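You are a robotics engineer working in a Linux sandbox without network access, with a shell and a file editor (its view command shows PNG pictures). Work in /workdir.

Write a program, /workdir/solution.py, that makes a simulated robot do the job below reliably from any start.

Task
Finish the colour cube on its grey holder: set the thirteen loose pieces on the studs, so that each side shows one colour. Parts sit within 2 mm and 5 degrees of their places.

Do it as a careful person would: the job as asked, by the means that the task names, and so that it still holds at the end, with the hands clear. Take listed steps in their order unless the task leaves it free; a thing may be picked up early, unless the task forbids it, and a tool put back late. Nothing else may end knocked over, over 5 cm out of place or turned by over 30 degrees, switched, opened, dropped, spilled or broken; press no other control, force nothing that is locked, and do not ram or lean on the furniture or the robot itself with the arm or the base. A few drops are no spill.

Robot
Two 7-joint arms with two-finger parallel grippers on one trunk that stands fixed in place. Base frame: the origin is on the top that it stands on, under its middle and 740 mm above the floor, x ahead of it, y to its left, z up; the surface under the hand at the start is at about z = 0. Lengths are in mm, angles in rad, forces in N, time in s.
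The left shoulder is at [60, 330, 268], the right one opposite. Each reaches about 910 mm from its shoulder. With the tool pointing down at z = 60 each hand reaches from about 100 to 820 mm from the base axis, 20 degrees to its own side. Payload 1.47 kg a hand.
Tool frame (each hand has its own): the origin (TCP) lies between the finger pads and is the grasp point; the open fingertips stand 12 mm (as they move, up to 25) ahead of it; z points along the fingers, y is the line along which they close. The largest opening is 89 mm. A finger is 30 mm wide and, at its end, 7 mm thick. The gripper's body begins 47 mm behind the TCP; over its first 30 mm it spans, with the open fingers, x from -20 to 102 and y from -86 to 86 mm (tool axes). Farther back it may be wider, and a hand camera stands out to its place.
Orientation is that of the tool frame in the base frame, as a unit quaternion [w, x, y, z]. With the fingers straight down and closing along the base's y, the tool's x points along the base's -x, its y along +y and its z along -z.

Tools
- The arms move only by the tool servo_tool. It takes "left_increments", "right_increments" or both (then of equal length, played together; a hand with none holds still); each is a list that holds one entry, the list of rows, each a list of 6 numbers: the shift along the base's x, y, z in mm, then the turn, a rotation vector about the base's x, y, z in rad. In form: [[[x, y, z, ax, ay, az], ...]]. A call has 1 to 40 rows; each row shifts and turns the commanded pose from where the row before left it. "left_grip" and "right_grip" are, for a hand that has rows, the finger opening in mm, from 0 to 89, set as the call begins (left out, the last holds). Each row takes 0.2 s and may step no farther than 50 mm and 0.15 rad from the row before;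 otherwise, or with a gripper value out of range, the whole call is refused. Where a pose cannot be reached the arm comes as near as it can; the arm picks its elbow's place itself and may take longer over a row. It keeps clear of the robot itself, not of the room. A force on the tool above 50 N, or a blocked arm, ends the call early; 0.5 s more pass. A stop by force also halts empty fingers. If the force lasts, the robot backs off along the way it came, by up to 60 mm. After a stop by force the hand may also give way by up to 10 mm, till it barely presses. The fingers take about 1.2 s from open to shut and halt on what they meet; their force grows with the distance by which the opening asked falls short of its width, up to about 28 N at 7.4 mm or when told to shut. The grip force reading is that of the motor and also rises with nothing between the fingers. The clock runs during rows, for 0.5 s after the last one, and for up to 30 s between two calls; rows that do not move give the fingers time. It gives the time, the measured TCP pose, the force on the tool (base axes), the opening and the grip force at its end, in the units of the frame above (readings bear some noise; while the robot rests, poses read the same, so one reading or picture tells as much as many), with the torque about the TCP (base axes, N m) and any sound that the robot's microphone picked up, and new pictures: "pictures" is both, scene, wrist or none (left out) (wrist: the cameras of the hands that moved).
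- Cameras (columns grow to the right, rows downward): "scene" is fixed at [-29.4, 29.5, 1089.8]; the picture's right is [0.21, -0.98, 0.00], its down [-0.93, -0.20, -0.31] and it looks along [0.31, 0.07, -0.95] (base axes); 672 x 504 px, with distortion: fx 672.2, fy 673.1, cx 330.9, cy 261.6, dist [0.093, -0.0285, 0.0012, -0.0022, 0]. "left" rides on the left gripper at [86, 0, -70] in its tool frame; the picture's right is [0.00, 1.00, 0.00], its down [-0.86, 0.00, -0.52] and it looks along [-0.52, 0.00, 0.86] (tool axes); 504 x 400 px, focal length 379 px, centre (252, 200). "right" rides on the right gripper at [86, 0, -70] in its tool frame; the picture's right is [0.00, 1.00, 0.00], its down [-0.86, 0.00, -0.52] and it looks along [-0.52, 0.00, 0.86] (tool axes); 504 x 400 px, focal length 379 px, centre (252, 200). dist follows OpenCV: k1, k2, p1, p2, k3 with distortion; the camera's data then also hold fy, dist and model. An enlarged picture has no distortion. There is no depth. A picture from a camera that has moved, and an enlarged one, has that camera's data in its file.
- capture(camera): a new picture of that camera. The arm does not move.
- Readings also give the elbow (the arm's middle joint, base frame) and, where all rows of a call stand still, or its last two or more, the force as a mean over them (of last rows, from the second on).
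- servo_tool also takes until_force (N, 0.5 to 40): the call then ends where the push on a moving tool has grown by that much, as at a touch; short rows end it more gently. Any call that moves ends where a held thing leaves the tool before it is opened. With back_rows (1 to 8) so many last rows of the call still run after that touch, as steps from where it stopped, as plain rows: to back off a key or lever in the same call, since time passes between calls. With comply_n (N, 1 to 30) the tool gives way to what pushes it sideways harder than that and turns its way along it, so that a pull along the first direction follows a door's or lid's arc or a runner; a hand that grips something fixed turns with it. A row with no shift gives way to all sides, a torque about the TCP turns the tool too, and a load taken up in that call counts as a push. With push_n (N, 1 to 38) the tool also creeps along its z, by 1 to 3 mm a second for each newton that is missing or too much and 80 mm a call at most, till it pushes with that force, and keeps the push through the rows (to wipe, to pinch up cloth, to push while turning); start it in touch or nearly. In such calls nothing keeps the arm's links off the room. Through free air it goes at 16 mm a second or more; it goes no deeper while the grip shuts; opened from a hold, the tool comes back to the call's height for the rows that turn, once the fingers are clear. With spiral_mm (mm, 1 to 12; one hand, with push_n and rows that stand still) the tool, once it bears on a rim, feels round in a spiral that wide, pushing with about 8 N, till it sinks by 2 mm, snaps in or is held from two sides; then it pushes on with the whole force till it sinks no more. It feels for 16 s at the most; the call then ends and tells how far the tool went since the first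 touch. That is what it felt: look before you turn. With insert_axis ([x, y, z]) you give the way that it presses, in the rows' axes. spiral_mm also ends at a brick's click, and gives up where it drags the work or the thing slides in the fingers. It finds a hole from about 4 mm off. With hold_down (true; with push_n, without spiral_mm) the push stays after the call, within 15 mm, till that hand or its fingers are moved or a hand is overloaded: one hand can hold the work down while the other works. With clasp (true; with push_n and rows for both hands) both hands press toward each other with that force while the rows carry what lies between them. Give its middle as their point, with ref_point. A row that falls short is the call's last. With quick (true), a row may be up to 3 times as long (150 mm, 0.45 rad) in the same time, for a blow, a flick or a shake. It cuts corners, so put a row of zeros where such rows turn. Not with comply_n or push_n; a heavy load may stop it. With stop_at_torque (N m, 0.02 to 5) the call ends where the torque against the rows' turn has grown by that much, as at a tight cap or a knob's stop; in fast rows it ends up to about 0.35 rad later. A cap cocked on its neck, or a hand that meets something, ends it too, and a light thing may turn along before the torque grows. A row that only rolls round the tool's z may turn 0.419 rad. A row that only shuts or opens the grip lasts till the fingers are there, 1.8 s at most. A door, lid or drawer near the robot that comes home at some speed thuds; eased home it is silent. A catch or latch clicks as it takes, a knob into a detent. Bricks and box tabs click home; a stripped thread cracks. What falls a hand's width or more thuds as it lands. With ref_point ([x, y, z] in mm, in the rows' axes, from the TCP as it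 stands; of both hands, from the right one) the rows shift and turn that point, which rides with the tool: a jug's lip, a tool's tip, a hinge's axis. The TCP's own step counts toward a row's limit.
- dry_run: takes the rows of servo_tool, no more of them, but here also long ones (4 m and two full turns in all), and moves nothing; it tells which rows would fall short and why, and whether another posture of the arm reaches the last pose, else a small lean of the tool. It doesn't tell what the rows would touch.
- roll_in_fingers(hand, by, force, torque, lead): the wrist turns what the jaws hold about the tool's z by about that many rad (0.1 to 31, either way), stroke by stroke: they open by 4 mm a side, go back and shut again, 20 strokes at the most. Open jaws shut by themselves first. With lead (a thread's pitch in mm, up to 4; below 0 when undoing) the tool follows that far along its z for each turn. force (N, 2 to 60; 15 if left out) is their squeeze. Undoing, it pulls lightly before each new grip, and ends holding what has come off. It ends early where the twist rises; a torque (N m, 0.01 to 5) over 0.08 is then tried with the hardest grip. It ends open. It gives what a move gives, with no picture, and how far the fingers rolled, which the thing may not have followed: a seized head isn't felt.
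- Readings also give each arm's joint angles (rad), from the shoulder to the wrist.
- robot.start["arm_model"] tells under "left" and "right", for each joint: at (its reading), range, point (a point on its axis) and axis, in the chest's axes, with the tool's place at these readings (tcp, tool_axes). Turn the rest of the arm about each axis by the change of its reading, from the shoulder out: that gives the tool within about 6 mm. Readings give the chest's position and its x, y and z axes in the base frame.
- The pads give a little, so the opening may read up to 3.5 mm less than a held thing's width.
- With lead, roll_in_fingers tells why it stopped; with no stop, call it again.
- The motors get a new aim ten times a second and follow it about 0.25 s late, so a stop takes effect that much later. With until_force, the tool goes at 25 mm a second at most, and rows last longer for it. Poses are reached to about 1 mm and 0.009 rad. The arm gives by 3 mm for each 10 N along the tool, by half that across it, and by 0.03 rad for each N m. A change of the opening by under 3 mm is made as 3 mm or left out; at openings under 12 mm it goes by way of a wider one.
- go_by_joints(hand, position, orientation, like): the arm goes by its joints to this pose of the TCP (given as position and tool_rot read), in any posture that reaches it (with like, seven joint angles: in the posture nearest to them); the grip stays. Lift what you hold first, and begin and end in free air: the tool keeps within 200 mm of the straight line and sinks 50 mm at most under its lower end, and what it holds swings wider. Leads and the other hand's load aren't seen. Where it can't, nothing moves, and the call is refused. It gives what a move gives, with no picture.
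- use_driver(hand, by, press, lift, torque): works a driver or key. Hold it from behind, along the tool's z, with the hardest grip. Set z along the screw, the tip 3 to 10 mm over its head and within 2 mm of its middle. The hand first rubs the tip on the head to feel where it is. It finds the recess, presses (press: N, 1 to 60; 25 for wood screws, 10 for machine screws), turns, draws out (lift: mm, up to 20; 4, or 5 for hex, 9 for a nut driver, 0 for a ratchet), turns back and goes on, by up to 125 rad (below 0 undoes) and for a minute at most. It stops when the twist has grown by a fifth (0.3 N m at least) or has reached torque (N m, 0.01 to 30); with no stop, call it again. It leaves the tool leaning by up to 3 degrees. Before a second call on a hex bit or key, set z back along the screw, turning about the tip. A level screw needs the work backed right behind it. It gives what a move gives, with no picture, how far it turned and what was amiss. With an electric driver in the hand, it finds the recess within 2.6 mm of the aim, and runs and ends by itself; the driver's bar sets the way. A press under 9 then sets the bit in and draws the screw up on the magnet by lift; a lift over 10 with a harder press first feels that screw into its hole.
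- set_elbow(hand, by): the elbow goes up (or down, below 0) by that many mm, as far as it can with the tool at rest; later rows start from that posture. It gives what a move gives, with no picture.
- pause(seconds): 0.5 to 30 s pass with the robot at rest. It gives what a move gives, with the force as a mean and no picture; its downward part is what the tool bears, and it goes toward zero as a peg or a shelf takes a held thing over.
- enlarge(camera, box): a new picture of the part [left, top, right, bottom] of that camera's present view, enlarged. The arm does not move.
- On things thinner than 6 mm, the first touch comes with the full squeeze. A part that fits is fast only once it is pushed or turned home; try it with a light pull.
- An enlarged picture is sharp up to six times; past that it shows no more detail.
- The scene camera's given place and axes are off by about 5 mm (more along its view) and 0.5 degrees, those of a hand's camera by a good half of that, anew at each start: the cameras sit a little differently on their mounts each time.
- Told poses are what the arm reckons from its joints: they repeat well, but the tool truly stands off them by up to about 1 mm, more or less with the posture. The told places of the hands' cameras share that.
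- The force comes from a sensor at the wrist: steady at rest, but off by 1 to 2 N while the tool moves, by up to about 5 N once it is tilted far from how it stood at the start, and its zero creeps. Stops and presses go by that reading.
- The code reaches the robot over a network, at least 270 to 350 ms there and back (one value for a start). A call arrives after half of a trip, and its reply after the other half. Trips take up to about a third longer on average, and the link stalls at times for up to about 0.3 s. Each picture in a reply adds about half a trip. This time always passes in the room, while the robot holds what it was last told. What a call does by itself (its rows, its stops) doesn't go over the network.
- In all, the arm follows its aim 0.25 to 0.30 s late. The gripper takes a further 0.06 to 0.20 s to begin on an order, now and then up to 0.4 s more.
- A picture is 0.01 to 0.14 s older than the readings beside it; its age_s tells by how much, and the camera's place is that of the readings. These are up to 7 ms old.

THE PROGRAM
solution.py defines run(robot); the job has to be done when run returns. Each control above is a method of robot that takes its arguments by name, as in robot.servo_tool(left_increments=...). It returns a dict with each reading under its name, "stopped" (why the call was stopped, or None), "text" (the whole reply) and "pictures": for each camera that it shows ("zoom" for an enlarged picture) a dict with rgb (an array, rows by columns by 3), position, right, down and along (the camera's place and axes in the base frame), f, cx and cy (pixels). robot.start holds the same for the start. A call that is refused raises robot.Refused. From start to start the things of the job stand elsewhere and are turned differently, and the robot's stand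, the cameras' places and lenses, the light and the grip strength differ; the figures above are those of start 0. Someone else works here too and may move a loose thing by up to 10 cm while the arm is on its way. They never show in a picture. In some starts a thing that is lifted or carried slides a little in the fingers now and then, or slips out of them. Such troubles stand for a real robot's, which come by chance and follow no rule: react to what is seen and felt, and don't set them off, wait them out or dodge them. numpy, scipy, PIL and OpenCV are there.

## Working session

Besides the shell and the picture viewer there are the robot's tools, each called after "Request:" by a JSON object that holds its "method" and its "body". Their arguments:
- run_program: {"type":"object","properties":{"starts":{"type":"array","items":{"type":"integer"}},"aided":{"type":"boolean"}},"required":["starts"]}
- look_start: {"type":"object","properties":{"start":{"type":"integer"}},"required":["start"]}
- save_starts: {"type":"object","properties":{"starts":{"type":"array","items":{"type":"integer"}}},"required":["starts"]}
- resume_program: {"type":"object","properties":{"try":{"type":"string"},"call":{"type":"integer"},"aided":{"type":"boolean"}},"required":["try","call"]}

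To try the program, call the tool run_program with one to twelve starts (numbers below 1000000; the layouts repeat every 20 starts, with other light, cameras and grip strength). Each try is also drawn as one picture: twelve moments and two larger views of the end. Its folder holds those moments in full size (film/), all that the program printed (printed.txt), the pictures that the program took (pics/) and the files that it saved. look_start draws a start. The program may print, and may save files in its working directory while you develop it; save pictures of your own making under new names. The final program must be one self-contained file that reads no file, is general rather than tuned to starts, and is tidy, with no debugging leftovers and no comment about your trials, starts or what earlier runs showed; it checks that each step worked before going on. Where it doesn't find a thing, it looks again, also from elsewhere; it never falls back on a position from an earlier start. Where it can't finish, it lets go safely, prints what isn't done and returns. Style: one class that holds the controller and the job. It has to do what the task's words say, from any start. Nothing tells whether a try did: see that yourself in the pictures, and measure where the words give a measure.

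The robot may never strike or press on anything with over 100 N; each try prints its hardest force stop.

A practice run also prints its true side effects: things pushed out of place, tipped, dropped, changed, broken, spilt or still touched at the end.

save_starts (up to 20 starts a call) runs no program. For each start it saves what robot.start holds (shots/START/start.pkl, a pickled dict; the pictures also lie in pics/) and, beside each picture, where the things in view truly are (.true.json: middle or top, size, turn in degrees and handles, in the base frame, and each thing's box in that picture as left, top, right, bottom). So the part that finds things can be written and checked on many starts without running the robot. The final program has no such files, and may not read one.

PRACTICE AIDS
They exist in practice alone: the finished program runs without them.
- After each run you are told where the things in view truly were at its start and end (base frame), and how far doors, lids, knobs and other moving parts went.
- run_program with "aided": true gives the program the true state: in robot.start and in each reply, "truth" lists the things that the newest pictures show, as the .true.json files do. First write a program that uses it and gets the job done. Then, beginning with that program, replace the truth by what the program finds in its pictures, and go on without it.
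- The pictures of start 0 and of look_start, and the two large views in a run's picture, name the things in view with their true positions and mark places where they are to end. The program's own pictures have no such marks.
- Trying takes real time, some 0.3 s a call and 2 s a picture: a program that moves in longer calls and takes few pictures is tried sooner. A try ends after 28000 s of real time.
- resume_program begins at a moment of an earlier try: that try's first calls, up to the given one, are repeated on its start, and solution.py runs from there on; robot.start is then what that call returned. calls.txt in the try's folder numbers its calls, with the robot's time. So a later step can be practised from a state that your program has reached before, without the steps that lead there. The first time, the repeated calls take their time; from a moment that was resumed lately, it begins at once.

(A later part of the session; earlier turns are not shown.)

Request:
{"method": "run_program", "body": {"starts": [9,10,17,0,1,7,14,15], "aided": true}}

```text
start 9: the program ran to its end; ended at 1069 s after 579 calls; force stops 0; side effects: none; picture: runs/015_start9/film.png
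truly, at the start (base frame, mm): studded piece middle [359.0, 45.0, 17.0], turned 36.0 degrees; studded piece middle [194.0, -336.0, 17.0], turned -58.0 degrees; studded piece middle [417.0, -154.0, 17.0], turned 158.0 degrees; studded piece middle [86.0, -163.0, 17.0], turned -118.0 degrees; plain piece middle [364.0, -299.0, 12.0], turned 111.0 degrees; edge piece middle [268.0, 130.0, 12.0], turned 119.0 degrees; edge piece middle [431.0, 23.0, 12.0], turned 62.0 degrees; edge piece middle [302.0, -292.0, 12.0], turned 149.0 degrees; edge piece middle [149.0, -88.0, 12.0], turned -13.0 degrees; corner piece middle [388.0, -98.0, 12.0], turned -140.0 degrees; corner piece middle [78.0, -68.0, 12.0], turned -56.0 degrees; corner piece middle [188.0, -242.0, 12.0], turned 47.0 degrees; corner piece middle [329.0, -209.0, 12.0], turned -124.0 degrees; tennis ball middle [514.0, 151.0, 33.0], turned 118.0 degrees; cube leaflet middle [583.0, -155.0, 133.0], turned -91.0 degrees
truly, at the end (base frame, mm): studded piece middle [314.0, -85.0, 59.0], turned -90.0 degrees; studded piece middle [314.0, -135.0, 59.0], turned -90.0 degrees; studded piece middle [264.0, -135.0, 59.0], turned -90.0 degrees; studded piece middle [264.0, -85.0, 59.0], turned -90.0 degrees; plain piece middle [289.0, -110.0, 80.0], turned -90.0 degrees; edge piece middle [314.0, -110.0, 80.0], turned -89.0 degrees; edge piece middle [264.0, -110.0, 80.0], turned -90.0 degrees; edge piece middle [289.0, -85.0, 80.0], turned -90.0 degrees; edge piece middle [289.0, -135.0, 80.0], turned -90.0 degrees; corner piece middle [314.0, -85.0, 80.0], turned -90.0 degrees; corner piece middle [314.0, -135.0, 80.0], turned -90.0 degrees; corner piece middle [263.0, -135.0, 80.0], turned -90.0 degrees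; corner piece middle [264.0, -85.0, 80.0], turned -90.0 degrees; cube leaflet middle [583.0, -155.0, 133.0], turned -91.0 degrees; tennis ball middle [514.0, 151.0, 33.0], turned 118.0 degrees
The cube is finished.
[179 312] pick ((-1, 1, 1), 'right', 1, (-0.55, -0.55)) [  93.5 -152.7   36.9] True [ 0.  0. 29.] 0
[218 390] STOP ['move', 'travel', 'place'] [347.0, -255.3, 85.2] stopped in row 8 (right hand): the held thing left the tool; the comma
[257 460] DROP at [ 33.9  -3.3 148.9] built 5
[286 520] pick ((1, 0, 2), 'right', 0, (-0.35, 0.87)) [ 449.5 -178.6   31.3] True [-4.  0. 22.] 0
[306 561] pick ((1, 0, 2), 'right', 5, (0.72, -0.35)) [ 238.9 -348.    31.6] True [-4.  0. 22.] 0
[346 641] STOP ['move', 'travel', 'place'] [407.0, 1.9, 85.1] stopped in row 6 (right hand): the held thing left the tool; the comma
[369 694] DROP at [  3.   23.6 149. ] built 6
[399 749] STOP ['move', 'travel', 'place'] [328.8, 20.5, 86.0] stopped in row 8 (left hand): the held thing left the tool; the comman
[510 943] inhand (1, -1, 2) 3 (array([ 0.5, -0.2,  2.9]), -0.1) 1.0 corn [ -0.7  -0.2 -33.7] yaw -89.0 tilt 0
[579 1068] END open [] pics 176 real 920

start 10: the program ran to its end; ended at 1234 s after 650 calls; force stops 0; side effects: none; picture: runs/015_start10/film.png
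truly, at the start (base frame, mm): studded piece middle [126.0, 167.0, 17.0], turned -158.0 degrees; studded piece middle [394.0, -171.0, 17.0], turned 70.0 degrees; studded piece middle [145.0, 62.0, 17.0], turned 99.0 degrees; studded piece middle [276.0, 138.0, 17.0], turned 127.0 degrees; plain piece middle [224.0, 27.0, 12.0], turned -160.0 degrees; edge piece middle [418.0, 251.0, 12.0], turned 97.0 degrees; edge piece middle [225.0, -246.0, 12.0], turned 167.0 degrees; edge piece middle [328.0, -254.0, 12.0], turned 129.0 degrees; edge piece middle [231.0, 375.0, 12.0], turned -9.0 degrees; corner piece middle [195.0, 180.0, 12.0], turned 137.0 degrees; corner piece middle [167.0, 268.0, 12.0], turned 96.0 degrees; corner piece middle [224.0, -89.0, 12.0], turned 136.0 degrees; corner piece middle [463.0, 1.0, 12.0], turned -165.0 degrees; cube leaflet middle [627.0, -8.0, 133.0], turned -88.0 degrees; tennis ball middle [509.0, 385.0, 33.0], turned 93.0 degrees
truly, at the end (base frame, mm): studded piece middle [364.0, 65.0, 59.0], turned -90.0 degrees; studded piece middle [364.0, 15.0, 59.0], turned -91.0 degrees; studded piece middle [314.0, 15.0, 59.0], turned -90.0 degrees; studded piece middle [314.0, 65.0, 59.0], turned -90.0 degrees; plain piece middle [339.0, 40.0, 80.0], turned 0.0 degrees; edge piece middle [364.0, 40.0, 80.0], turned -90.0 degrees; edge piece middle [314.0, 40.0, 80.0], turned -90.0 degrees; edge piece middle [339.0, 65.0, 80.0], turned -90.0 degrees; edge piece middle [339.0, 15.0, 80.0], turned -90.0 degrees; corner piece middle [364.0, 65.0, 80.0], turned -91.0 degrees; corner piece middle [364.0, 15.0, 80.0], turned -91.0 degrees; corner piece middle [314.0, 15.0, 80.0], turned -90.0 degrees; corner piece middle [314.0, 65.0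, 80.0], turned -90.0 degrees; tennis ball middle [509.0, 385.0, 33.0], turned 93.0 degrees; fan motor middle [419.0, -540.0, 11.0], turned -90.0 degrees; fan shell middle [297.0, -560.0, 11.0], turned -87.0 degrees
The cube is finished.
[125 218] pick ((1, 1, 1), 'left', 0, (-0.35, -0.35)) [128.7 157.1  31.5] True [-4.  0. 22.] 0
[139 244] DROP at [ -5.7  25.4 123.4] built 0
[172 306] pick (None, 'left', 2, (-0.35, -0.35)) [245.6 197.1  39.5] True [ 0.  0. 29.] 0
[220 402] DROP at [ 29.1 -24.2 123.8] built 1
[242 446] pick ((1, -1, 1), 'right', 4, (0, 1.08)) [ 391.9 -208.3   34.4] True [-4.  0. 22.] 0
[270 511] DROP at [ 70.6 -27.9 123.1] built 1
[291 552] inspect 0 of 1
[296 566] pick (None, 'right', 1, (0, 1.08)) [441.8  30.6  38.9] True [-4.  0. 22.] 0.3
[319 613] pick ((1, -1, 1), 'right', 4, (-0.35, 0.87)) [ 323.8 -134.7   31.7] True [-4.  0. 22.] 0
[488 942] pick ((0, -1, 2), 'left', 3, (-0.55, -0.55)) [245.1 372.1  37.1] True [ 0.  0. 29.] 0
[524 1008] pick ((1, 1, 2), 'right', 1, None) [193.9 179.9  42.2] False [ 0.  0. 30.] 0
[563 1070] pick ((1, -1, 2), 'left', 2, (-0.55, -0.55)) [180.6 268.   37. ] True [ 0.  0. 29.] 0
[650 1234] END open [] pics 205 real 1016

start 17: the program ran to its end; ended at 972 s after 560 calls; force stops 0; side effects: none; picture: runs/015_start17/film.png
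truly, at the start (base frame, mm): studded piece middle [421.0, 113.0, 17.0], turned 88.0 degrees; studded piece middle [366.0, -350.0, 17.0], turned -49.0 degrees; studded piece middle [402.0, -165.0, 17.0], turned 124.0 degrees; studded piece middle [141.0, -81.0, 17.0], turned -178.0 degrees; plain piece middle [248.0, -61.0, 12.0], turned -86.0 degrees; edge piece middle [300.0, 237.0, 12.0], turned -179.0 degrees; edge piece middle [367.0, -286.0, 12.0], turned 16.0 degrees; edge piece middle [270.0, -218.0, 12.0], turned 116.0 degrees; edge piece middle [227.0, 201.0, 12.0], turned 98.0 degrees; corner piece middle [217.0, -362.0, 12.0], turned 60.0 degrees; corner piece middle [292.0, 83.0, 12.0], turned 31.0 degrees; corner piece middle [158.0, -231.0, 12.0], turned 28.0 degrees; corner piece middle [454.0, 213.0, 12.0], turned 22.0 degrees; cube leaflet middle [621.0, -44.0, 133.0], turned -87.0 degrees
truly, at the end (base frame, mm): studded piece middle [364.0, -35.0, 59.0], turned -90.0 degrees; studded piece middle [364.0, -85.0, 59.0], turned -90.0 degrees; studded piece middle [314.0, -85.0, 59.0], turned -90.0 degrees; studded piece middle [314.0, -35.0, 59.0], turned -90.0 degrees; plain piece middle [339.0, -60.0, 80.0], turned 90.0 degrees; edge piece middle [364.0, -60.0, 80.0], turned -90.0 degrees; edge piece middle [314.0, -60.0, 80.0], turned -90.0 degrees; edge piece middle [339.0, -35.0, 80.0], turned -90.0 degrees; edge piece middle [339.0, -85.0, 80.0], turned -90.0 degrees; corner piece middle [364.0, -35.0, 80.0], turned -90.0 degrees; corner piece middle [364.0, -85.0, 80.0], turned -90.0 degrees; corner piece middle [314.0, -85.0, 80.0], turned -90.0 degrees; corner piece middle [314.0, -34.0, 80.0], turned -90.0 degrees; tennis ball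 middle [546.0, 284.0, 33.0], turned 64.0 degrees
The cube is finished.
[139 218] pick ((1, -1, 1), 'right', 0, None) [ 368.3 -350.6   42.4] False [ 0.  0. 30.] 0
[155 253] DROP at [ 22.4  29.7 123. ] built 1
[220 373] DROP at [ 19.9 -13.3 123.8] built 3
[237 407] pick ((-1, 1, 1), 'right', 4, (0, 1.08)) [ 351.6 -225.    34.3] True [-4.  0. 22.] -0.3
[277 486] DROP at [  9.4  20.6 148.5] built 4
[300 525] pick ((0, 0, 2), 'right', 0, (0, 1.08)) [ 462.3 -135.9   34.3] True [-4.  0. 22.] 0
[318 558] pick ((0, 0, 2), 'right', 4, (0, 1.08)) [ 404.4 -189.4   34.3] True [-4.  0. 22.] 0
[498 860] pick ((-1, -1, 2), 'right', 3, (-0.55, -0.55)) [ 170.5 -223.5   36.8] True [ 0.  0. 29.] 0
[560 972] END open [] pics 168 real 844

start 0: the program ran to its end; ended at 1960 s after 1084 calls; force stops 0; side effects: none; picture: runs/015_start0/film.png
truly, at the start (base frame, mm): studded piece middle [311.0, -48.0, 17.0], turned -98.0 degrees; studded piece middle [191.0, 179.0, 17.0], turned -126.0 degrees; studded piece middle [395.0, -46.0, 17.0], turned -90.0 degrees; studded piece middle [199.0, 258.0, 17.0], turned -97.0 degrees; plain piece middle [158.0, -17.0, 12.0], turned 147.0 degrees; edge piece middle [314.0, 409.0, 12.0], turned 108.0 degrees; edge piece middle [367.0, 215.0, 12.0], turned -174.0 degrees; edge piece middle [445.0, 94.0, 12.0], turned 74.0 degrees; edge piece middle [278.0, 484.0, 12.0], turned 1.0 degrees; corner piece middle [333.0, -193.0, 12.0], turned -87.0 degrees; corner piece middle [206.0, 37.0, 12.0], turned 26.0 degrees; corner piece middle [523.0, -196.0, 12.0], turned -1.0 degrees; corner piece middle [463.0, -14.0, 12.0], turned 169.0 degrees; cube leaflet middle [633.0, 90.0, 133.0], turned -90.0 degrees; tennis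 ball middle [513.0, 383.0, 33.0], turned 62.0 degrees
truly, at the end (base frame, mm): studded piece middle [364.0, 115.0, 59.0], turned -89.0 degrees; studded piece middle [332.0, 268.0, 17.0], turned -13.0 degrees; studded piece middle [314.0, 65.0, 59.0], turned -89.0 degrees; studded piece middle [314.0, 115.0, 59.0], turned -90.0 degrees; plain piece middle [339.0, 90.0, 80.0], turned -90.0 degrees; edge piece middle [364.0, 90.0, 80.0], turned -90.0 degrees; edge piece middle [314.0, 90.0, 80.0], turned -90.0 degrees; edge piece middle [339.0, 115.0, 80.0], turned -90.0 degrees; edge piece middle [339.0, 65.0, 80.0], turned -90.0 degrees; corner piece middle [364.0, 115.0, 80.0], turned -91.0 degrees; corner piece middle [200.0, 44.0, 12.0], turned 9.0 degrees; corner piece middle [314.0, 65.0, 80.0], turned -89.0 degrees; corner piece middle [314.0, 115.0, 80.0], turned -90.0 degrees; tennis ball middle [513.0, 383.0, 33.0], turned 62.0 degrees; fan motor middle [419.0, -490.0, 11.0], turned -90.0 degrees; fan shell middle [297.0, -510.0, 11.0], turned -87.0 degrees
Not done: the cells (x, y, layer) [(1, -1, 1), (1, -1, 2)].
[129 225] pick ((1, -1, 1), 'right', 0, None) [190.4 179.   42.4] False [ 0.  0. 30.] 0
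[148 259] DROP at [ 28.3 -25.2 123.6] built 1
[389 771] DROP at [-49.  -76.8 123.1] built 1
[418 822] pick ((-1, -1, 1), 'left', 4, (0, 1.08)) [172.9   9.9  34.6] True [-4.  0. 22.] 0
[538 1043] pick ((0, 1, 2), 'left', 1, None) [444.6  89.9  42.2] False [-4.  0. 30.] 0
[557 1081] DROP at [ 11.1  21.2 148.2] built 6
[571 1106] pick ((0, 1, 2), 'left', 4, (0, 1.08)) [351.3 229.1  34.4] True [-4.  0. 22.] 0.3
[701 1338] inspect 11 of 11
[707 1352] pick (None, 'right', 4, (0, 1.08)) [521.2  21.4  44.4] False [ 0.  0. 32.] -0.3
[715 1369] pick (None, 'left', 4, (0, 1.08)) [521.4  21.8  44.4] False [ 0.  0. 32.] -0.3
[721 1378] pick (None, 'left', 4, (0, 1.08)) [521.8  21.2  44.4] True [ 0.  0. 32.] -0.3
[1074 1942] inspect 9 of 11
[1084 1960] END open [(1, -1, 1), (1, -1, 2)] pics 379 real 1606

start 1: the program ran to its end; ended at 2136 s after 1101 calls; force stops 0; side effects: none; picture: runs/015_start1/film.png
truly, at the start (base frame, mm): studded piece middle [340.0, 265.0, 17.0], turned 178.0 degrees; studded piece middle [330.0, -11.0, 17.0], turned 61.0 degrees; studded piece middle [175.0, -422.0, 17.0], turned 75.0 degrees; studded piece middle [249.0, 88.0, 17.0], turned -123.0 degrees; plain piece middle [202.0, -199.0, 12.0], turned 145.0 degrees; edge piece middle [252.0, -36.0, 12.0], turned 75.0 degrees; edge piece middle [428.0, 18.0, 12.0], turned -134.0 degrees; edge piece middle [346.0, -466.0, 12.0], turned -174.0 degrees; edge piece middle [476.0, -132.0, 12.0], turned 59.0 degrees; corner piece middle [349.0, -259.0, 12.0], turned -40.0 degrees; corner piece middle [306.0, 136.0, 12.0], turned 169.0 degrees; corner piece middle [282.0, -180.0, 12.0], turned 5.0 degrees; corner piece middle [191.0, -291.0, 12.0], turned -159.0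 degrees; tennis ball middle [532.0, 159.0, 33.0], turned 108.0 degrees; cube leaflet middle [633.0, -110.0, 133.0], turned -90.0 degrees
truly, at the end (base frame, mm): studded piece middle [364.0, -85.0, 59.0], turned -90.0 degrees; studded piece middle [364.0, -135.0, 59.0], turned -91.0 degrees; studded piece middle [333.0, -283.0, 17.0], turned 180.0 degrees; studded piece middle [314.0, -85.0, 59.0], turned -90.0 degrees; plain piece middle [339.0, -110.0, 80.0], turned 0.0 degrees; edge piece middle [364.0, -110.0, 80.0], turned -90.0 degrees; edge piece middle [314.0, -110.0, 80.0], turned -90.0 degrees; edge piece middle [339.0, -85.0, 80.0], turned -90.0 degrees; edge piece middle [339.0, -135.0, 80.0], turned -90.0 degrees; corner piece middle [364.0, -85.0, 80.0], turned -91.0 degrees; corner piece middle [364.0, -135.0, 80.0], turned -91.0 degrees; corner piece middle [263.0, -173.0, 12.0], turned -22.0 degrees; corner piece middle [314.0, -85.0, 80.0], turned -90.0 degrees; tennis ball middle [540.0, 173.0, 33.0], turned 116.0 degrees; cube leaflet middle [637.0, -111.0, 133.0], turned -91.0 degrees
Stopped early: call budget.
Not done: the cells (x, y, layer) [(-1, -1, 1), (-1, -1, 2)].
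[594 1123] inhand (0, 1, 2) 1 (array([ 2.3, -0.6,  1. ]), 0.0) 0.98 edge [  0.   -1.4 -30.1] yaw -89.0 tilt 0
[614 1156] DROP at [  0.7 -28.7 148.8] built 7
[690 1296] pick ((0, -1, 2), 'left', 4, (-0.35, 0.87)) [ 308.8 -306.7   39.9] True [ 0.  0. 29.] 0.3
[761 1445] DROP at [ 35.8  38.1 148.8] built 8
[812 1559] pick ((1, 1, 2), 'right', 3, (0, 1.08)) [547.1 121.1  34.3] False [-4.  0. 22.] 0
[861 1677] pick ((1, 1, 2), 'left', 0, (0.87, -0.35)) [526.7 107.   30.9] False [ 0.  0. 29.] 0.3
[869 1691] pick ((1, 1, 2), 'left', 3, (0, 1.08)) [545.3 121.1  34.6] True [-4.  0. 22.] 0
[887 1727] pick ((1, 1, 2), 'left', 4, (0, 1.08)) [329.1  52.3  34.5] True [-4.  0. 22.] 0
[979 1904] inspect 11 of 11
[994 1925] pick ((-1, -1, 1), 'right', 3, (0.35, 0.35)) [ 286.9 -326.9   34. ] True [-4.  0. 22.] 0
[1016 1975] pick ((-1, -1, 1), 'right', 3, (0.7, 0.7)) [ 332.8 -296.    31.5] True [-4.  0. 22.] 0
[1038 2017] pick ((-1, -1, 1), 'right', 1, (0.7, 0.7)) [ 335.7 -272.7   31.5] True [-4.  0. 22.] 0
[1089 2105] pick ((-1, -1, 1), 'right', 2, (0.35, 0.35)) [ 329.2 -282.7   34. ] True [-4.  0. 22.] 0
[1102 2135] END open [(-1, -1, 1), (-1, -1, 2)] pics 368 real 1712

start 7: the program ran to its end; ended at 1173 s after 642 calls; force stops 0; side effects: none; picture: runs/015_start7/film.png
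truly, at the start (base frame, mm): studded piece middle [103.0, 25.0, 17.0], turned 127.0 degrees; studded piece middle [349.0, -147.0, 17.0], turned -35.0 degrees; studded piece middle [418.0, -252.0, 17.0], turned -12.0 degrees; studded piece middle [376.0, -80.0, 17.0], turned -86.0 degrees; plain piece middle [310.0, -70.0, 12.0], turned 34.0 degrees; edge piece middle [367.0, 172.0, 12.0], turned -113.0 degrees; edge piece middle [434.0, -105.0, 12.0], turned 116.0 degrees; edge piece middle [238.0, 158.0, 12.0], turned 130.0 degrees; corner piece middle [317.0, 222.0, 12.0], turned -24.0 degrees; corner piece middle [437.0, 67.0, 12.0], turned -66.0 degrees; corner piece middle [226.0, -85.0, 12.0], turned -54.0 degrees; cube leaflet middle [580.0, 47.0, 133.0], turned -89.0 degrees; tennis ball middle [504.0, 375.0, 33.0], turned 55.0 degrees
truly, at the end (base frame, mm): studded piece middle [314.0, 65.0, 59.0], turned -89.0 degrees; studded piece middle [314.0, 15.0, 59.0], turned -89.0 degrees; studded piece middle [264.0, 15.0, 59.0], turned -90.0 degrees; studded piece middle [264.0, 65.0, 59.0], turned -90.0 degrees; plain piece middle [289.0, 40.0, 80.0], turned 180.0 degrees; edge piece middle [314.0, 40.0, 80.0], turned -90.0 degrees; edge piece middle [264.0, 40.0, 80.0], turned -90.0 degrees; edge piece middle [289.0, 65.0, 80.0], turned -89.0 degrees; edge piece middle [289.0, 15.0, 80.0], turned -90.0 degrees; corner piece middle [314.0, 65.0, 80.0], turned -89.0 degrees; corner piece middle [314.0, 15.0, 80.0], turned -89.0 degrees; corner piece middle [264.0, 15.0, 80.0], turned -90.0 degrees; corner piece middle [264.0, 65.0, 80.0], turned -90.0 degrees; tennis ball middle [504.0, 375.0, 33.0], turned 55.0 degrees; fan motor middle [369.0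, -540.0, 11.0], turned -90.0 degrees; fan shell middle [247.0, -560.0, 11.0], turned -87.0 degrees
The cube is finished.
[106 177] pick ((1, 1, 1), 'left', 2, (0, 0)) [105.9  26.   34.2] True [-4.  0. 22.] 0
[154 279] DROP at [-19.1 -44.9 123.8] built 1
[177 318] pick ((1, -1, 1), 'right', 4, (0, 1.08)) [237.1 -49.6  34.7] True [-4.  0. 22.] 0
[198 364] pick ((1, -1, 1), 'right', 3, None) [ 335.5 -193.8   42.4] False [ 0.  0. 30.] 0
[278 511] DROP at [ 18.8   1.2 148.6] built 4
[308 565] pick (None, 'right', 1, (0.35, 0.35)) [ 230.6 -179.1   34.5] True [-4.  0. 22.] 0
[332 616] pick (None, 'right', 3, (0, 1.08)) [167.8 -16.8  34.3] False [-4.  0. 22.] 0
[338 625] pick ((0, 0, 2), 'right', 4, (0, 1.08)) [166.8 -14.8  34.6] True [-4.  0. 22.] 0
[418 775] DROP at [ -3.6  30.  148.6] built 7
[441 813] pick (None, 'right', 0, (0, 0)) [ 224.1 -116.7   34.5] True [-4.  0. 22.] 0
[482 895] pick (None, 'right', 1, (0, 0)) [120.9  85.4  34.1] True [-4.  0. 22.] 0
[642 1173] END open [] pics 211 real 923

start 14: the program ran to its end; ended at 1303 s after 730 calls; force stops 0; side effects: none; picture: runs/015_start14/film.png
truly, at the start (base frame, mm): studded piece middle [403.0, -81.0, 17.0], turned 167.0 degrees; studded piece middle [366.0, 51.0, 17.0], turned -178.0 degrees; studded piece middle [448.0, -205.0, 17.0], turned -9.0 degrees; studded piece middle [172.0, -48.0, 17.0], turned -77.0 degrees; plain piece middle [308.0, -184.0, 12.0], turned -69.0 degrees; edge piece middle [76.0, 125.0, 12.0], turned -95.0 degrees; edge piece middle [378.0, -273.0, 12.0], turned 66.0 degrees; edge piece middle [192.0, -94.0, 12.0], turned 7.0 degrees; edge piece middle [116.0, -15.0, 12.0], turned 22.0 degrees; corner piece middle [432.0, 48.0, 12.0], turned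 89.0 degrees; corner piece middle [394.0, 320.0, 12.0], turned 115.0 degrees; corner piece middle [107.0, 39.0, 12.0], turned -36.0 degrees; corner piece middle [333.0, 173.0, 12.0], turned -73.0 degrees; cube leaflet middle [583.0, -10.0, 133.0], turned -90.0 degrees; tennis ball middle [492.0, 310.0, 33.0], turned 65.0 degrees
truly, at the end (base frame, mm): studded piece middle [314.0, -35.0, 59.0], turned -89.0 degrees; studded piece middle [264.0, -35.0, 59.0], turned -90.0 degrees; studded piece middle [264.0, 15.0, 59.0], turned -90.0 degrees; plain piece middle [289.0, -10.0, 80.0], turned 90.0 degrees; edge piece middle [314.0, -10.0, 80.0], turned -89.0 degrees; edge piece middle [264.0, -10.0, 80.0], turned -89.0 degrees; edge piece middle [289.0, 15.0, 80.0], turned -90.0 degrees; edge piece middle [289.0, -35.0, 80.0], turned -90.0 degrees; corner piece middle [314.0, 15.0, 80.0], turned -90.0 degrees; corner piece middle [314.0, -34.0, 80.0], turned -89.0 degrees; corner piece middle [263.0, -35.0, 80.0], turned -90.0 degrees; corner piece middle [264.0, 15.0, 80.0], turned -90.0 degrees; tennis ball middle [492.0, 310.0, 33.0], turned 65.0 degrees; fan motor middle [369.0, -590.0, 11.0], turned -90.0 degrees
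The cube is finished.
[170 297] pick ((-1, -1, 1), 'left', 4, (0, 1.08)) [ 320.3 -141.5   41.3] True [ 0.  0. 29.] 0
[206 360] pick (None, 'left', 1, (0, 0)) [246.2 155.2  34. ] True [-4.  0. 22.] 0
[242 422] pick (None, 'left', 0, (0, 0)) [233.  144.4  34.2] True [-4.  0. 22.] 0
[280 497] pick (None, 'right', 0, (0, 0)) [239.3 144.3  34.2] True [-4.  0. 22.] 0
[326 596] pick (None, 'right', 2, (0.35, 0.35)) [ 287.  -287.9   34.2] True [-4.  0. 22.] 0
[371 682] pick ((-1, 1, 1), 'right', 1, None) [171.9 -47.6  42.2] False [ 0.  0. 30.] 0
[408 744] pick (None, 'left', 2, (0, 0)) [187.1  14.9  34.1] False [-4.  0. 22.] 0
[499 891] DROP at [  0.6  55.7 149.1] built 7
[518 927] pick ((0, 1, 2), 'left', 4, (-0.35, 0.87)) [200.5 136.2  31.6] True [-4.  0. 22.] 0
[617 1101] pick ((-1, -1, 2), 'left', 2, None) [107.6  38.8  42.2] False [ 0.  0. 30.] 0
[652 1159] DROP at [-79.8 -13.  148.2] built 12
[670 1190] pick ((-1, 1, 2), 'left', 2, (0, 1.08)) [ 161.1 -163.2   34.2] True [-4.  0. 22.] 0
[688 1224] pick ((-1, 1, 2), 'left', 4, (0, 1.08)) [282.7 144.9  34.4] True [-4.  0. 22.] 0
[730 1303] END open [] pics 251 real 1068

start 15: the program ran to its end; ended at 1330 s after 711 calls; force stops 0; side effects: none; picture: runs/015_start15/film.png
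truly, at the start (base frame, mm): studded piece middle [225.0, 76.0, 17.0], turned 94.0 degrees; studded piece middle [144.0, -93.0, 17.0], turned -114.0 degrees; studded piece middle [243.0, -401.0, 17.0], turned -81.0 degrees; studded piece middle [363.0, 161.0, 17.0], turned -84.0 degrees; plain piece middle [426.0, -18.0, 12.0], turned 92.0 degrees; edge piece middle [298.0, 56.0, 12.0], turned -176.0 degrees; edge piece middle [179.0, -147.0, 12.0], turned 57.0 degrees; edge piece middle [258.0, -279.0, 12.0], turned -119.0 degrees; edge piece middle [193.0, 214.0, 12.0], turned 178.0 degrees; corner piece middle [398.0, -269.0, 12.0], turned 61.0 degrees; corner piece middle [139.0, 24.0, 12.0], turned 80.0 degrees; corner piece middle [357.0, -396.0, 12.0], turned 55.0 degrees; corner piece middle [353.0, 277.0, 12.0], turned 64.0 degrees; tennis ball middle [508.0, 275.0, 33.0], turned 89.0 degrees; cube leaflet middle [575.0, -28.0, 133.0], turned -92.0 degrees
truly, at the end (base frame, mm): studded piece middle [314.0, -35.0, 59.0], turned -90.0 degrees; studded piece middle [314.0, -85.0, 59.0], turned -90.0 degrees; studded piece middle [264.0, -85.0, 59.0], turned -90.0 degrees; studded piece middle [264.0, -35.0, 59.0], turned -90.0 degrees; plain piece middle [289.0, -60.0, 80.0], turned -90.0 degrees; edge piece middle [314.0, -60.0, 80.0], turned -90.0 degrees; edge piece middle [264.0, -60.0, 80.0], turned -90.0 degrees; edge piece middle [289.0, -35.0, 80.0], turned -89.0 degrees; edge piece middle [289.0, -85.0, 80.0], turned -90.0 degrees; corner piece middle [314.0, -35.0, 80.0], turned -90.0 degrees; corner piece middle [314.0, -85.0, 80.0], turned -90.0 degrees; corner piece middle [264.0, -85.0, 80.0], turned -90.0 degrees; corner piece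 middle [264.0, -35.0, 80.0], turned -91.0 degrees; tennis ball middle [508.0, 275.0, 33.0], turned 89.0 degrees
The cube is finished.
[140 237] DROP at [ 31.1 -25.8 123.9] built 1
[168 300] pick ((1, -1, 1), 'left', 2, (0, 0)) [ 455.6 -105.1   34.4] True [-4.  0. 22.] 0
[204 374] pick (None, 'left', 2, (0, 0)) [262.3 143.7  34.2] True [-4.  0. 22.] 0
[245 458] pick (None, 'left', 1, (0, 0)) [258.3 142.9  34. ] True [-4.  0. 22.] 0
[279 526] pick (None, 'right', 1, (0, 0)) [262.1 146.1  34.5] True [-4.  0. 22.] 0
[323 607] pick ((-1, -1, 1), 'right', 0, (-0.35, -0.35)) [ 253.8 -398.1   31.6] True [-4.  0. 22.] 0
[373 698] DROP at [-30.4  32.9 123.9] built 3
[397 745] pick ((-1, 1, 1), 'right', 4, (0, 1.08)) [237.1  63.8  34.3] True [-4.  0. 22.] 0
[422 797] DROP at [-11.3  -2.1 123.3] built 3
[467 885] pick (None, 'right', 2, (0, 0)) [ 306.8 -207.9   34.1] True [-4.  0. 22.] 0
[705 1319] inspect 12 of 13
[711 1330] END open [] pics 250 real 1135
```

```bash
cd /workdir && awk -F'[][ ]' '$2>=145 && $2<=330' runs/015_start0/trace.txt | grep -v "wall" | cut -c1-220 | head -170
```

```text
[145 253]    move/pick/handle left [240.3, 113.5, 43.0] o 35.1 F [0.0, 0.0, 0.4]  
[146 255]    grip/pick/handle left [240.1, 113.4, 43.0] o 24.3 F [0.0, 0.0, 0.8]  
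[146 255] pick ((1, -1, 1), 'left', 0, None) [239.  113.4  42. ] True [ 0.  0. 30.] 0
[148 259]    move/travel/place left [367.2, 64.9, 123.5] o 24.3 F [0.1, 0.3, -0.2]  
[148 259] DROP at [ 28.3 -25.2 123.6] built 1
[149 261]    grip/place/handle left [366.9, 65.1, 123.5] o 32.4 F [0.2, 0.1, -0.2]  
[150 263]    grip/place/handle left [366.9, 65.1, 123.4] o 10.5 F [0.0, 0.2, -0.1]  
[150 263] place (1, -1, 1) False
[151 264]    move/lose/handle left [367.3, 65.0, 144.9] o 10.5 F [0.1, 0.2, 0.5]  
[151 264] lose [367.3  65.  144.9] None
[152 266]    move/swing/survey left [367.3, 64.9, 225.7] o 10.5 F [0.1, 0.1, 0.7]  
[153 268]    swing/survey/advance left [499.2, 90.5, 280.3] o 10.5 F [0.2, 0.0, -0.2]  
[154 271]    grip/survey/advance left [499.0, 90.3, 280.2] o 88.8 F [0.2, -0.1, 0.0]  
[155 271] observed 11 known 11 of 12 chance 1.49
[156 275]    swing/survey/advance left [418.5, 330.6, 279.8] o 88.8 F [0.3, 0.2, 0.1]  
[157 275] observed 11 known 11 of 12 chance 1.11
[158 280]    swing/survey/advance left [499.1, 9.8, 279.7] o 88.8 F [0.1, 0.3, 0.2]  
[160 280]   examine [522.   20.6  12.6] [522.1  20.8  12.7] ,,,,. 0.87 stud [-1.1  3.2 -0.7] yaw -49.0 tilt 90
[161 280]   examine [559.7 -31.   12.5] NONE q 0.5 stud [-38.7  55.   -0.5] yaw -49.0 tilt 90
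[161 280] observed 12 known 11 of 12 chance 0.92
[162 289]    swing/survey/advance left [258.8, 169.9, 280.0] o 88.8 F [0.1, -0.1, 0.3]  
[164 289]   examine [522.1  20.8  12.7] [521.5  20.2  12.4] ,.,B,,.. 0.63 stud [-0.5  3.8 -0.4] yaw -49.0 tilt 90
[164 289] observed 12 known 11 of 12 chance 0.84
[165 296]    swing/park/use left [359.8, 330.3, 360.4] o 88.8 F [0.1, 0.0, 0.5]  
[166 300]    swing/survey/advance right [338.3, -229.7, 280.4] o 88.8 F [0.1, -0.2, 0.2]  
[167 300] observed 12 known 11 of 12 chance 0.82
[168 303]    swing/survey/advance right [338.2, -148.7, 280.0] o 88.8 F [0.5, -0.1, 0.0]  
[170 303]   examine [521.5  20.2  12.4] [520.9  22.   12.4] ,.,BB,.,... 0.89 stud [ 0.1  2.  -0.4] yaw -49.0 tilt 90
[170 303] observed 12 known 11 of 12 chance 0.81
[171 309]    swing/park/use right [360.2, -330.1, 359.8] o 88.8 F [0.4, 0.0, -0.1]  
[172 311]    swing/survey/advance left [579.5, 250.3, 279.4] o 88.8 F [-0.2, -0.3, 0.5]  
[174 311]   examine [520.9  22.   12.4] NONE q 0.39 stud [ 0.1  2.  -0.4] yaw -49.0 tilt 90
[174 311] observed 12 known 11 of 12 chance 0.8
[175 317]    swing/survey/advance left [579.6, 169.8, 279.4] o 88.8 F [0.3, -0.4, 0.6]  
[177 317]   examine [520.9  22.   12.4] NONE q 0.39 stud [ 0.1  2.  -0.4] yaw -49.0 tilt 90
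[177 317] observed 12 known 11 of 12 chance 0.79
[178 323]    swing/park/use left [359.9, 330.1, 359.9] o 88.8 F [0.2, -0.3, 0.6]  
[179 326]    swing/survey/advance right [418.4, -309.0, 280.0] o 88.8 F [0.0, -0.1, 0.2]  
[181 326]   examine [ 758.7 -320.3   12.5] NONE q 0.31 corn [-235.7  124.3   -0.5] yaw -1.0 tilt 0
[181 326] observed 12 known 11 of 12 chance 0.78
[182 332]    swing/survey/advance right [418.3, -309.4, 279.8] o 88.8 F [0.3, 0.1, 0.3]  
[184 332]   examine [520.9  22.   12.4] [517.7  21.   12.3] ,.,BBB,..,.... 0.81 stud [ 3.3  3.  -0.3] yaw -49.0 tilt 90
[185 332]   examine [295.6  39.2  12.5] NONE q 0.58 corn [-89.6  -2.2  -0.5] yaw 26.0 tilt 0
[185 332] observed 12 known 11 of 12 chance 0.77
[186 338]    swing/park/use right [360.1, -329.8, 360.6] o 88.8 F [0.3, 0.1, -0.2]  
[187 341]    swing/survey/advance left [578.4, 330.3, 280.2] o 88.8 F [0.4, -0.7, 0.3]  
[188 341] observed 12 known 11 of 12 chance 0.76
[189 345]    swing/survey/advance left [578.9, 171.4, 280.0] o 88.8 F [0.3, -0.1, 0.3]  
[191 345]   examine [517.7  21.   12.3] [523.2  20.7  12.6] .,..,BBB,..,..... 0.43 stud [-2.2  3.3 -0.6] yaw -49.0 tilt 90
[191 345] observed 12 known 12 of 12 chance 0.76
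[192 353]    swing/survey/advance left [578.3, 170.0, 279.9] o 88.8 F [0.5, 0.0, 0.7]  
[194 353]   examine [521.8  20.8  12.5] [522.   21.   12.4] ,.,,,. 0.87 stud [-1.   3.  -0.4] yaw -49.0 tilt 90
[194 353] observed 12 known 11 of 12 chance 1.02
[195 359]    swing/park/use left [359.7, 330.3, 360.0] o 88.8 F [0.5, -0.2, 0.3]  
[196 363]    swing/survey/advance right [338.4, -228.7, 280.1] o 88.8 F [-0.1, 0.2, 0.2]  
[197 363] observed 12 known 11 of 12 chance 0.92
[198 366]    swing/survey/advance right [338.9, -149.0, 280.1] o 88.8 F [0.1, -0.3, 0.0]  
[200 366]   examine [522.   21.   12.4] [521.   21.7  12.4] ,.,B,.,.. 0.94 stud [-0.   2.3 -0.4] yaw -49.0 tilt 90
[200 366] observed 12 known 12 of 12 chance 0.87
[201 376]    swing/survey/advance right [338.8, -69.2, 280.2] o 88.8 F [0.6, -0.1, -0.3]  
[203 376]   examine [ 553.3 -107.    12.5] NONE q 0.35 corn [-30.3 -89.   -0.5] yaw -1.0 tilt 0
[204 376]   examine [521.1  21.9  12.6] [521.7  22.1  12.5] ,,B,,. 0.87 stud [-0.7  1.9 -0.5] yaw -49.0 tilt 90
[204 376] observed 12 known 11 of 12 chance 1.13
[205 386]    swing/survey/advance right [338.2, -149.9, 280.3] o 88.8 F [0.1, -0.2, -0.1]  
[207 386]   examine [521.7  22.1  12.5] [521.3  22.   12.4] ,,BB,.,.. 0.93 stud [-0.3  2.  -0.4] yaw -49.0 tilt 90
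[207 386] observed 12 known 11 of 12 chance 1.01
[208 392]    swing/park/use right [359.9, -330.6, 360.6] o 88.8 F [0.2, 0.0, -0.2]  
[209 394]    swing/survey/advance left [579.5, 249.7, 280.1] o 88.8 F [0.9, -0.4, 0.2]  
[211 394]   examine [521.3  22.   12.4] NONE q 0.41 stud [-0.3  2.  -0.4] yaw -49.0 tilt 90
[212 394]   examine [575.4 288.6  12.5] NONE q 0.33 edge [-208.4  -73.6   -0.5] yaw -174.0 tilt 0
[212 394] observed 12 known 11 of 12 chance 0.95
[213 401]    swing/survey/advance left [579.4, 329.2, 280.0] o 88.8 F [0.8, -0.1, 0.5]  
[214 401] observed 12 known 11 of 12 chance 0.93
[215 405]    swing/survey/advance left [578.6, 171.0, 280.5] o 88.8 F [0.6, -0.1, 0.0]  
[217 405]   examine [521.3  22.   12.4] [522.9  20.6  12.6] .,.,BB,.,... 0.43 stud [-1.9  3.4 -0.6] yaw -49.0 tilt 90
[217 405] observed 12 known 11 of 12 chance 0.93
[218 410]    swing/survey/advance left [578.7, 170.3, 280.3] o 88.8 F [0.3, 0.1, 0.1]  
[220 410]   examine [522.9  20.6  12.6] NONE q 0.37 stud [-1.9  3.4 -0.6] yaw -49.0 tilt 90
[220 410] observed 12 known 11 of 12 chance 0.92
[221 416]    swing/park/use left [360.6, 329.8, 360.3] o 88.8 F [0.3, 0.0, 0.3]  
[222 419]    swing/survey/advance right [338.8, -229.5, 279.9] o 88.8 F [0.3, 0.0, 0.1]  
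[223 419] observed 12 known 11 of 12 chance 0.92
[224 422]    swing/survey/advance right [418.8, -309.9, 279.9] o 88.8 F [0.2, -0.2, 0.2]  
[226 422]   examine [ 758.8 -321.7   12.5] NONE q 0.19 corn [-235.8  125.7   -0.5] yaw -1.0 tilt 0
[226 422] observed 12 known 11 of 12 chance 0.9
[227 427]    swing/survey/advance right [418.7, -309.2, 280.1] o 88.8 F [0.3, -0.1, -0.2]  
[229 427]   examine [522.9  20.6  12.6] [518.5  20.7  12.3] .,.,BBB,..,.... 0.83 stud [ 2.5  3.3 -0.3] yaw -49.0 tilt 90
[230 427]   examine [296.5  36.6  12.5] NONE q 0.4 corn [-90.5   0.4  -0.5] yaw 26.0 tilt 0
[230 427] observed 12 known 11 of 12 chance 0.89
[231 435]    swing/survey/advance right [337.9, 91.0, 280.0] o 88.8 F [0.1, -0.3, 0.1]  
[233 435]   examine [551.6  74.9  12.5] NONE q 0.43 stud [-30.6 -50.9  -0.5] yaw -49.0 tilt 90
[233 435] observed 12 known 11 of 12 chance 0.89
[234 441]    swing/park/use right [359.6, -330.7, 360.4] o 88.8 F [0.3, -0.1, -0.1]  
[235 443]    swing/survey/advance left [579.2, 89.1, 279.9] o 88.8 F [0.4, -0.3, 0.2]  
[236 443] observed 12 known 11 of 12 chance 0.89
[237 450]    swing/survey/advance left [580.3, 89.2, 280.0] o 88.8 F [0.5, -0.1, 0.7]  
[239 450]   examine [523.1  19.8  12.5] [523.4  20.4  12.6] ,.,,,. 0.87 stud [-2.4  3.6 -0.6] yaw -49.0 tilt 90
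[239 450] observed 12 known 11 of 12 chance 1.15
[240 456]    swing/park/use left [360.4, 329.6, 360.0] o 88.8 F [0.4, -0.5, 0.3]  
[241 460]    swing/survey/advance right [338.6, -229.0, 279.9] o 88.8 F [0.2, -0.2, 0.2]  
[242 460] observed 12 known 11 of 12 chance 1.04
[243 462]    swing/survey/advance right [338.4, -149.0, 279.9] o 88.8 F [0.4, -0.8, 0.1]  
[245 462]   examine [523.4  20.4  12.6] [521.4  21.   12.4] ,.,B,.,.. 0.93 stud [-0.4  3.  -0.4] yaw -49.0 tilt 90
[245 462] observed 12 known 11 of 12 chance 1.0
[246 467]    swing/park/use right [359.9, -329.9, 359.8] o 88.8 F [0.3, -0.2, -0.2]  
[247 470]    swing/survey/advance left [578.6, 250.6, 279.9] o 88.8 F [0.6, 0.1, 0.1]  
[249 470]   examine [521.4  21.   12.4] NONE q 0.24 stud [-0.4  3.  -0.4] yaw -49.0 tilt 90
[249 470] observed 12 known 11 of 12 chance 0.97
[250 476]    swing/survey/advance left [578.8, 170.0, 280.5] o 88.8 F [0.8, -0.2, 0.3]  
[252 476]   examine [521.4  21.   12.4] NONE q 0.39 stud [-0.4  3.  -0.4] yaw -49.0 tilt 90
[252 476] observed 12 known 11 of 12 chance 0.96
[253 482]    swing/park/use left [360.5, 330.0, 359.8] o 88.8 F [0.8, -0.1, 0.8]  
[254 485]    swing/survey/advance right [418.4, -309.4, 280.0] o 88.8 F [0.2, 0.0, 0.2]  
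[256 485]   examine [ 759.2 -321.4   12.5] NONE q 0.43 corn [-236.2  125.4   -0.5] yaw -1.0 tilt 0
[256 485] observed 12 known 11 of 12 chance 0.95
[257 490]    swing/survey/advance right [418.5, -309.8, 279.8] o 88.8 F [0.5, -0.4, -0.1]  
[259 490]   examine [521.4  21.   12.4] [517.9  20.7  12.3] ,.,BB,..,... 0.8 stud [ 3.1  3.3 -0.3] yaw -49.0 tilt 90
[260 490]   examine [ 547.4 -107.5   12.5] NONE q 0.37 corn [-24.4 -88.5  -0.5] yaw -1.0 tilt 0
[261 490]   examine [295.6  37.7  12.5] NONE q 0.63 corn [-89.6  -0.7  -0.5] yaw 26.0 tilt 0
[261 490] observed 12 known 11 of 12 chance 0.95
[262 499]    swing/survey/advance right [258.7, 91.1, 279.9] o 88.8 F [0.4, -0.2, 0.3]  
[264 499]   examine [517.9  20.7  12.3] [523.1  23.1  12.5] ,..,BBB,..,.... 0.67 stud [-2.1  0.9 -0.5] yaw -49.0 tilt 90
[264 499] observed 12 known 12 of 12 chance 0.94
[265 506]    swing/survey/advance right [258.8, 90.8, 280.1] o 88.8 F [0.3, -0.3, -0.1]  
[267 506]   examine [522.7  22.8  12.5] [523.5  23.6  12.6] ,,B,,. 0.39 stud [-2.5  0.4 -0.6] yaw -49.0 tilt 90
[267 506] observed 12 known 11 of 12 chance 1.22
[268 516]    swing/survey/advance right [339.0, -149.2, 280.3] o 88.8 F [0.4, -0.2, -0.1]  
[270 516]   examine [523.5  23.6  12.6] [521.4  22.1  12.5] ,,BB,.,.. 0.94 stud [-0.4  1.9 -0.5] yaw -49.0 tilt 90
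[270 516] observed 12 known 11 of 12 chance 1.1
[271 521]    swing/park/use right [359.8, -330.3, 360.1] o 88.8 F [0.7, 0.3, 0.5]  
[272 524]    swing/survey/advance left [579.8, 249.7, 280.1] o 88.8 F [0.5, -0.3, 0.1]  
[274 524]   examine [521.4  22.1  12.5] NONE q 0.22 stud [-0.4  1.9 -0.5] yaw -49.0 tilt 90
[274 524] observed 12 known 11 of 12 chance 1.07
[275 529]    swing/survey/advance left [579.2, 329.9, 280.1] o 88.8 F [1.0, -0.1, 0.2]  
[276 529] observed 12 known 11 of 12 chance 1.05
[277 533]    swing/survey/advance left [578.2, 170.6, 279.7] o 88.8 F [0.9, 0.2, 0.5]  
[279 533]   examine [521.4  22.1  12.5] [522.6  21.5  12.6] .,.,BB,.,... 0.43 stud [-1.6  2.5 -0.6] yaw -49.0 tilt 90
[279 533] observed 12 known 12 of 12 chance 1.04
[280 541]    swing/survey/advance left [578.6, 169.9, 279.7] o 88.8 F [0.8, -0.3, 0.5]  
[282 541]   examine [522.   20.   12.5] [522.3  20.4  12.4] ,.,,,. 0.93 stud [-1.3  3.6 -0.4] yaw -49.0 tilt 90
[282 541] observed 12 known 11 of 12 chance 1.29
[283 547]    swing/park/use left [360.1, 330.6, 359.8] o 88.8 F [1.0, -0.6, 0.2]  
[284 550]    swing/survey/advance right [338.9, -229.3, 279.8] o 88.8 F [0.2, 0.2, 0.1]  
[285 550] observed 12 known 11 of 12 chance 1.19
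[286 553]    swing/survey/advance right [338.6, -149.1, 280.1] o 88.8 F [0.3, -0.1, -0.2]  
[288 553]   examine [522.3  20.4  12.4] [520.8  20.9  12.4] ,.,B,.,.. 0.91 stud [ 0.2  3.1 -0.4] yaw -49.0 tilt 90
[289 553]   examine [ 551.  -106.9   12.5] NONE q 0.3 corn [-28.  -89.1  -0.5] yaw -1.0 tilt 0
[289 553] observed 12 known 12 of 12 chance 1.14
[290 565]    swing/survey/advance right [338.6, -69.7, 280.1] o 88.8 F [0.4, -0.4, 0.0]  
[292 565]   examine [ 552.8 -106.9   12.5] NONE q 0.43 corn [-29.8 -89.1  -0.5] yaw -1.0 tilt 0
[293 565]   examine [520.5  22.   12.6] [521.5  22.1  12.4] ,,B,,. 0.81 stud [-0.5  1.9 -0.4] yaw -49.0 tilt 90
[294 565]   examine [552.  -55.   12.5] NONE q 0.44 stud [-31.   79.   -0.5] yaw -49.0 tilt 90
[294 565] observed 12 known 11 of 12 chance 1.39
[295 577]    swing/survey/advance right [338.7, -149.6, 280.1] o 88.8 F [0.4, -0.1, 0.0]  
[297 577]   examine [521.5  22.1  12.4] [521.   22.4  12.5] ,,BB,.,.. 0.96 stud [-0.   1.6 -0.5] yaw -49.0 tilt 90
[297 577] observed 12 known 11 of 12 chance 1.28
[298 582]    swing/park/use right [360.1, -330.0, 360.1] o 88.8 F [0.4, -0.1, 0.2]  
[299 584]    swing/survey/advance left [579.4, 250.3, 279.9] o 88.8 F [0.5, -0.1, 0.6]  
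[301 584]   examine [521.   22.4  12.5] NONE q 0.39 stud [-0.   1.6 -0.5] yaw -49.0 tilt 90
[302 584]   examine [513.9   1.9  12.5] NONE q 0.33 stud [ 7.1 22.1 -0.5] yaw -49.0 tilt 90
[302 584] observed 12 known 11 of 12 chance 1.22
[303 590]    swing/survey/advance left [578.5, 331.2, 280.2] o 88.8 F [0.7, -0.2, 0.9]  
[304 590] observed 12 known 11 of 12 chance 1.19
[305 594]    swing/survey/advance left [578.7, 172.1, 280.0] o 88.8 F [0.4, -0.3, 0.6]  
[307 594]   examine [521.   22.4  12.5] [522.9  20.9  12.6] .,.,BB,.,... 0.43 stud [-1.9  3.1 -0.6] yaw -49.0 tilt 90
[307 594] observed 12 known 12 of 12 chance 1.19
[308 602]    swing/survey/advance left [579.1, 170.7, 280.0] o 88.8 F [0.9, -0.2, 0.6]  
[310 602]   examine [522.   20.6  12.5] [522.4  21.   12.4] ,.,,,. 0.89 stud [-1.4  3.  -0.4] yaw -49.0 tilt 90
[311 602]   examine [551.4 -96.4  12.5] NONE q 0.33 corn [-28.4 -99.6  -0.5] yaw -1.0 tilt 0
[311 602] observed 12 known 11 of 12 chance 1.45
```

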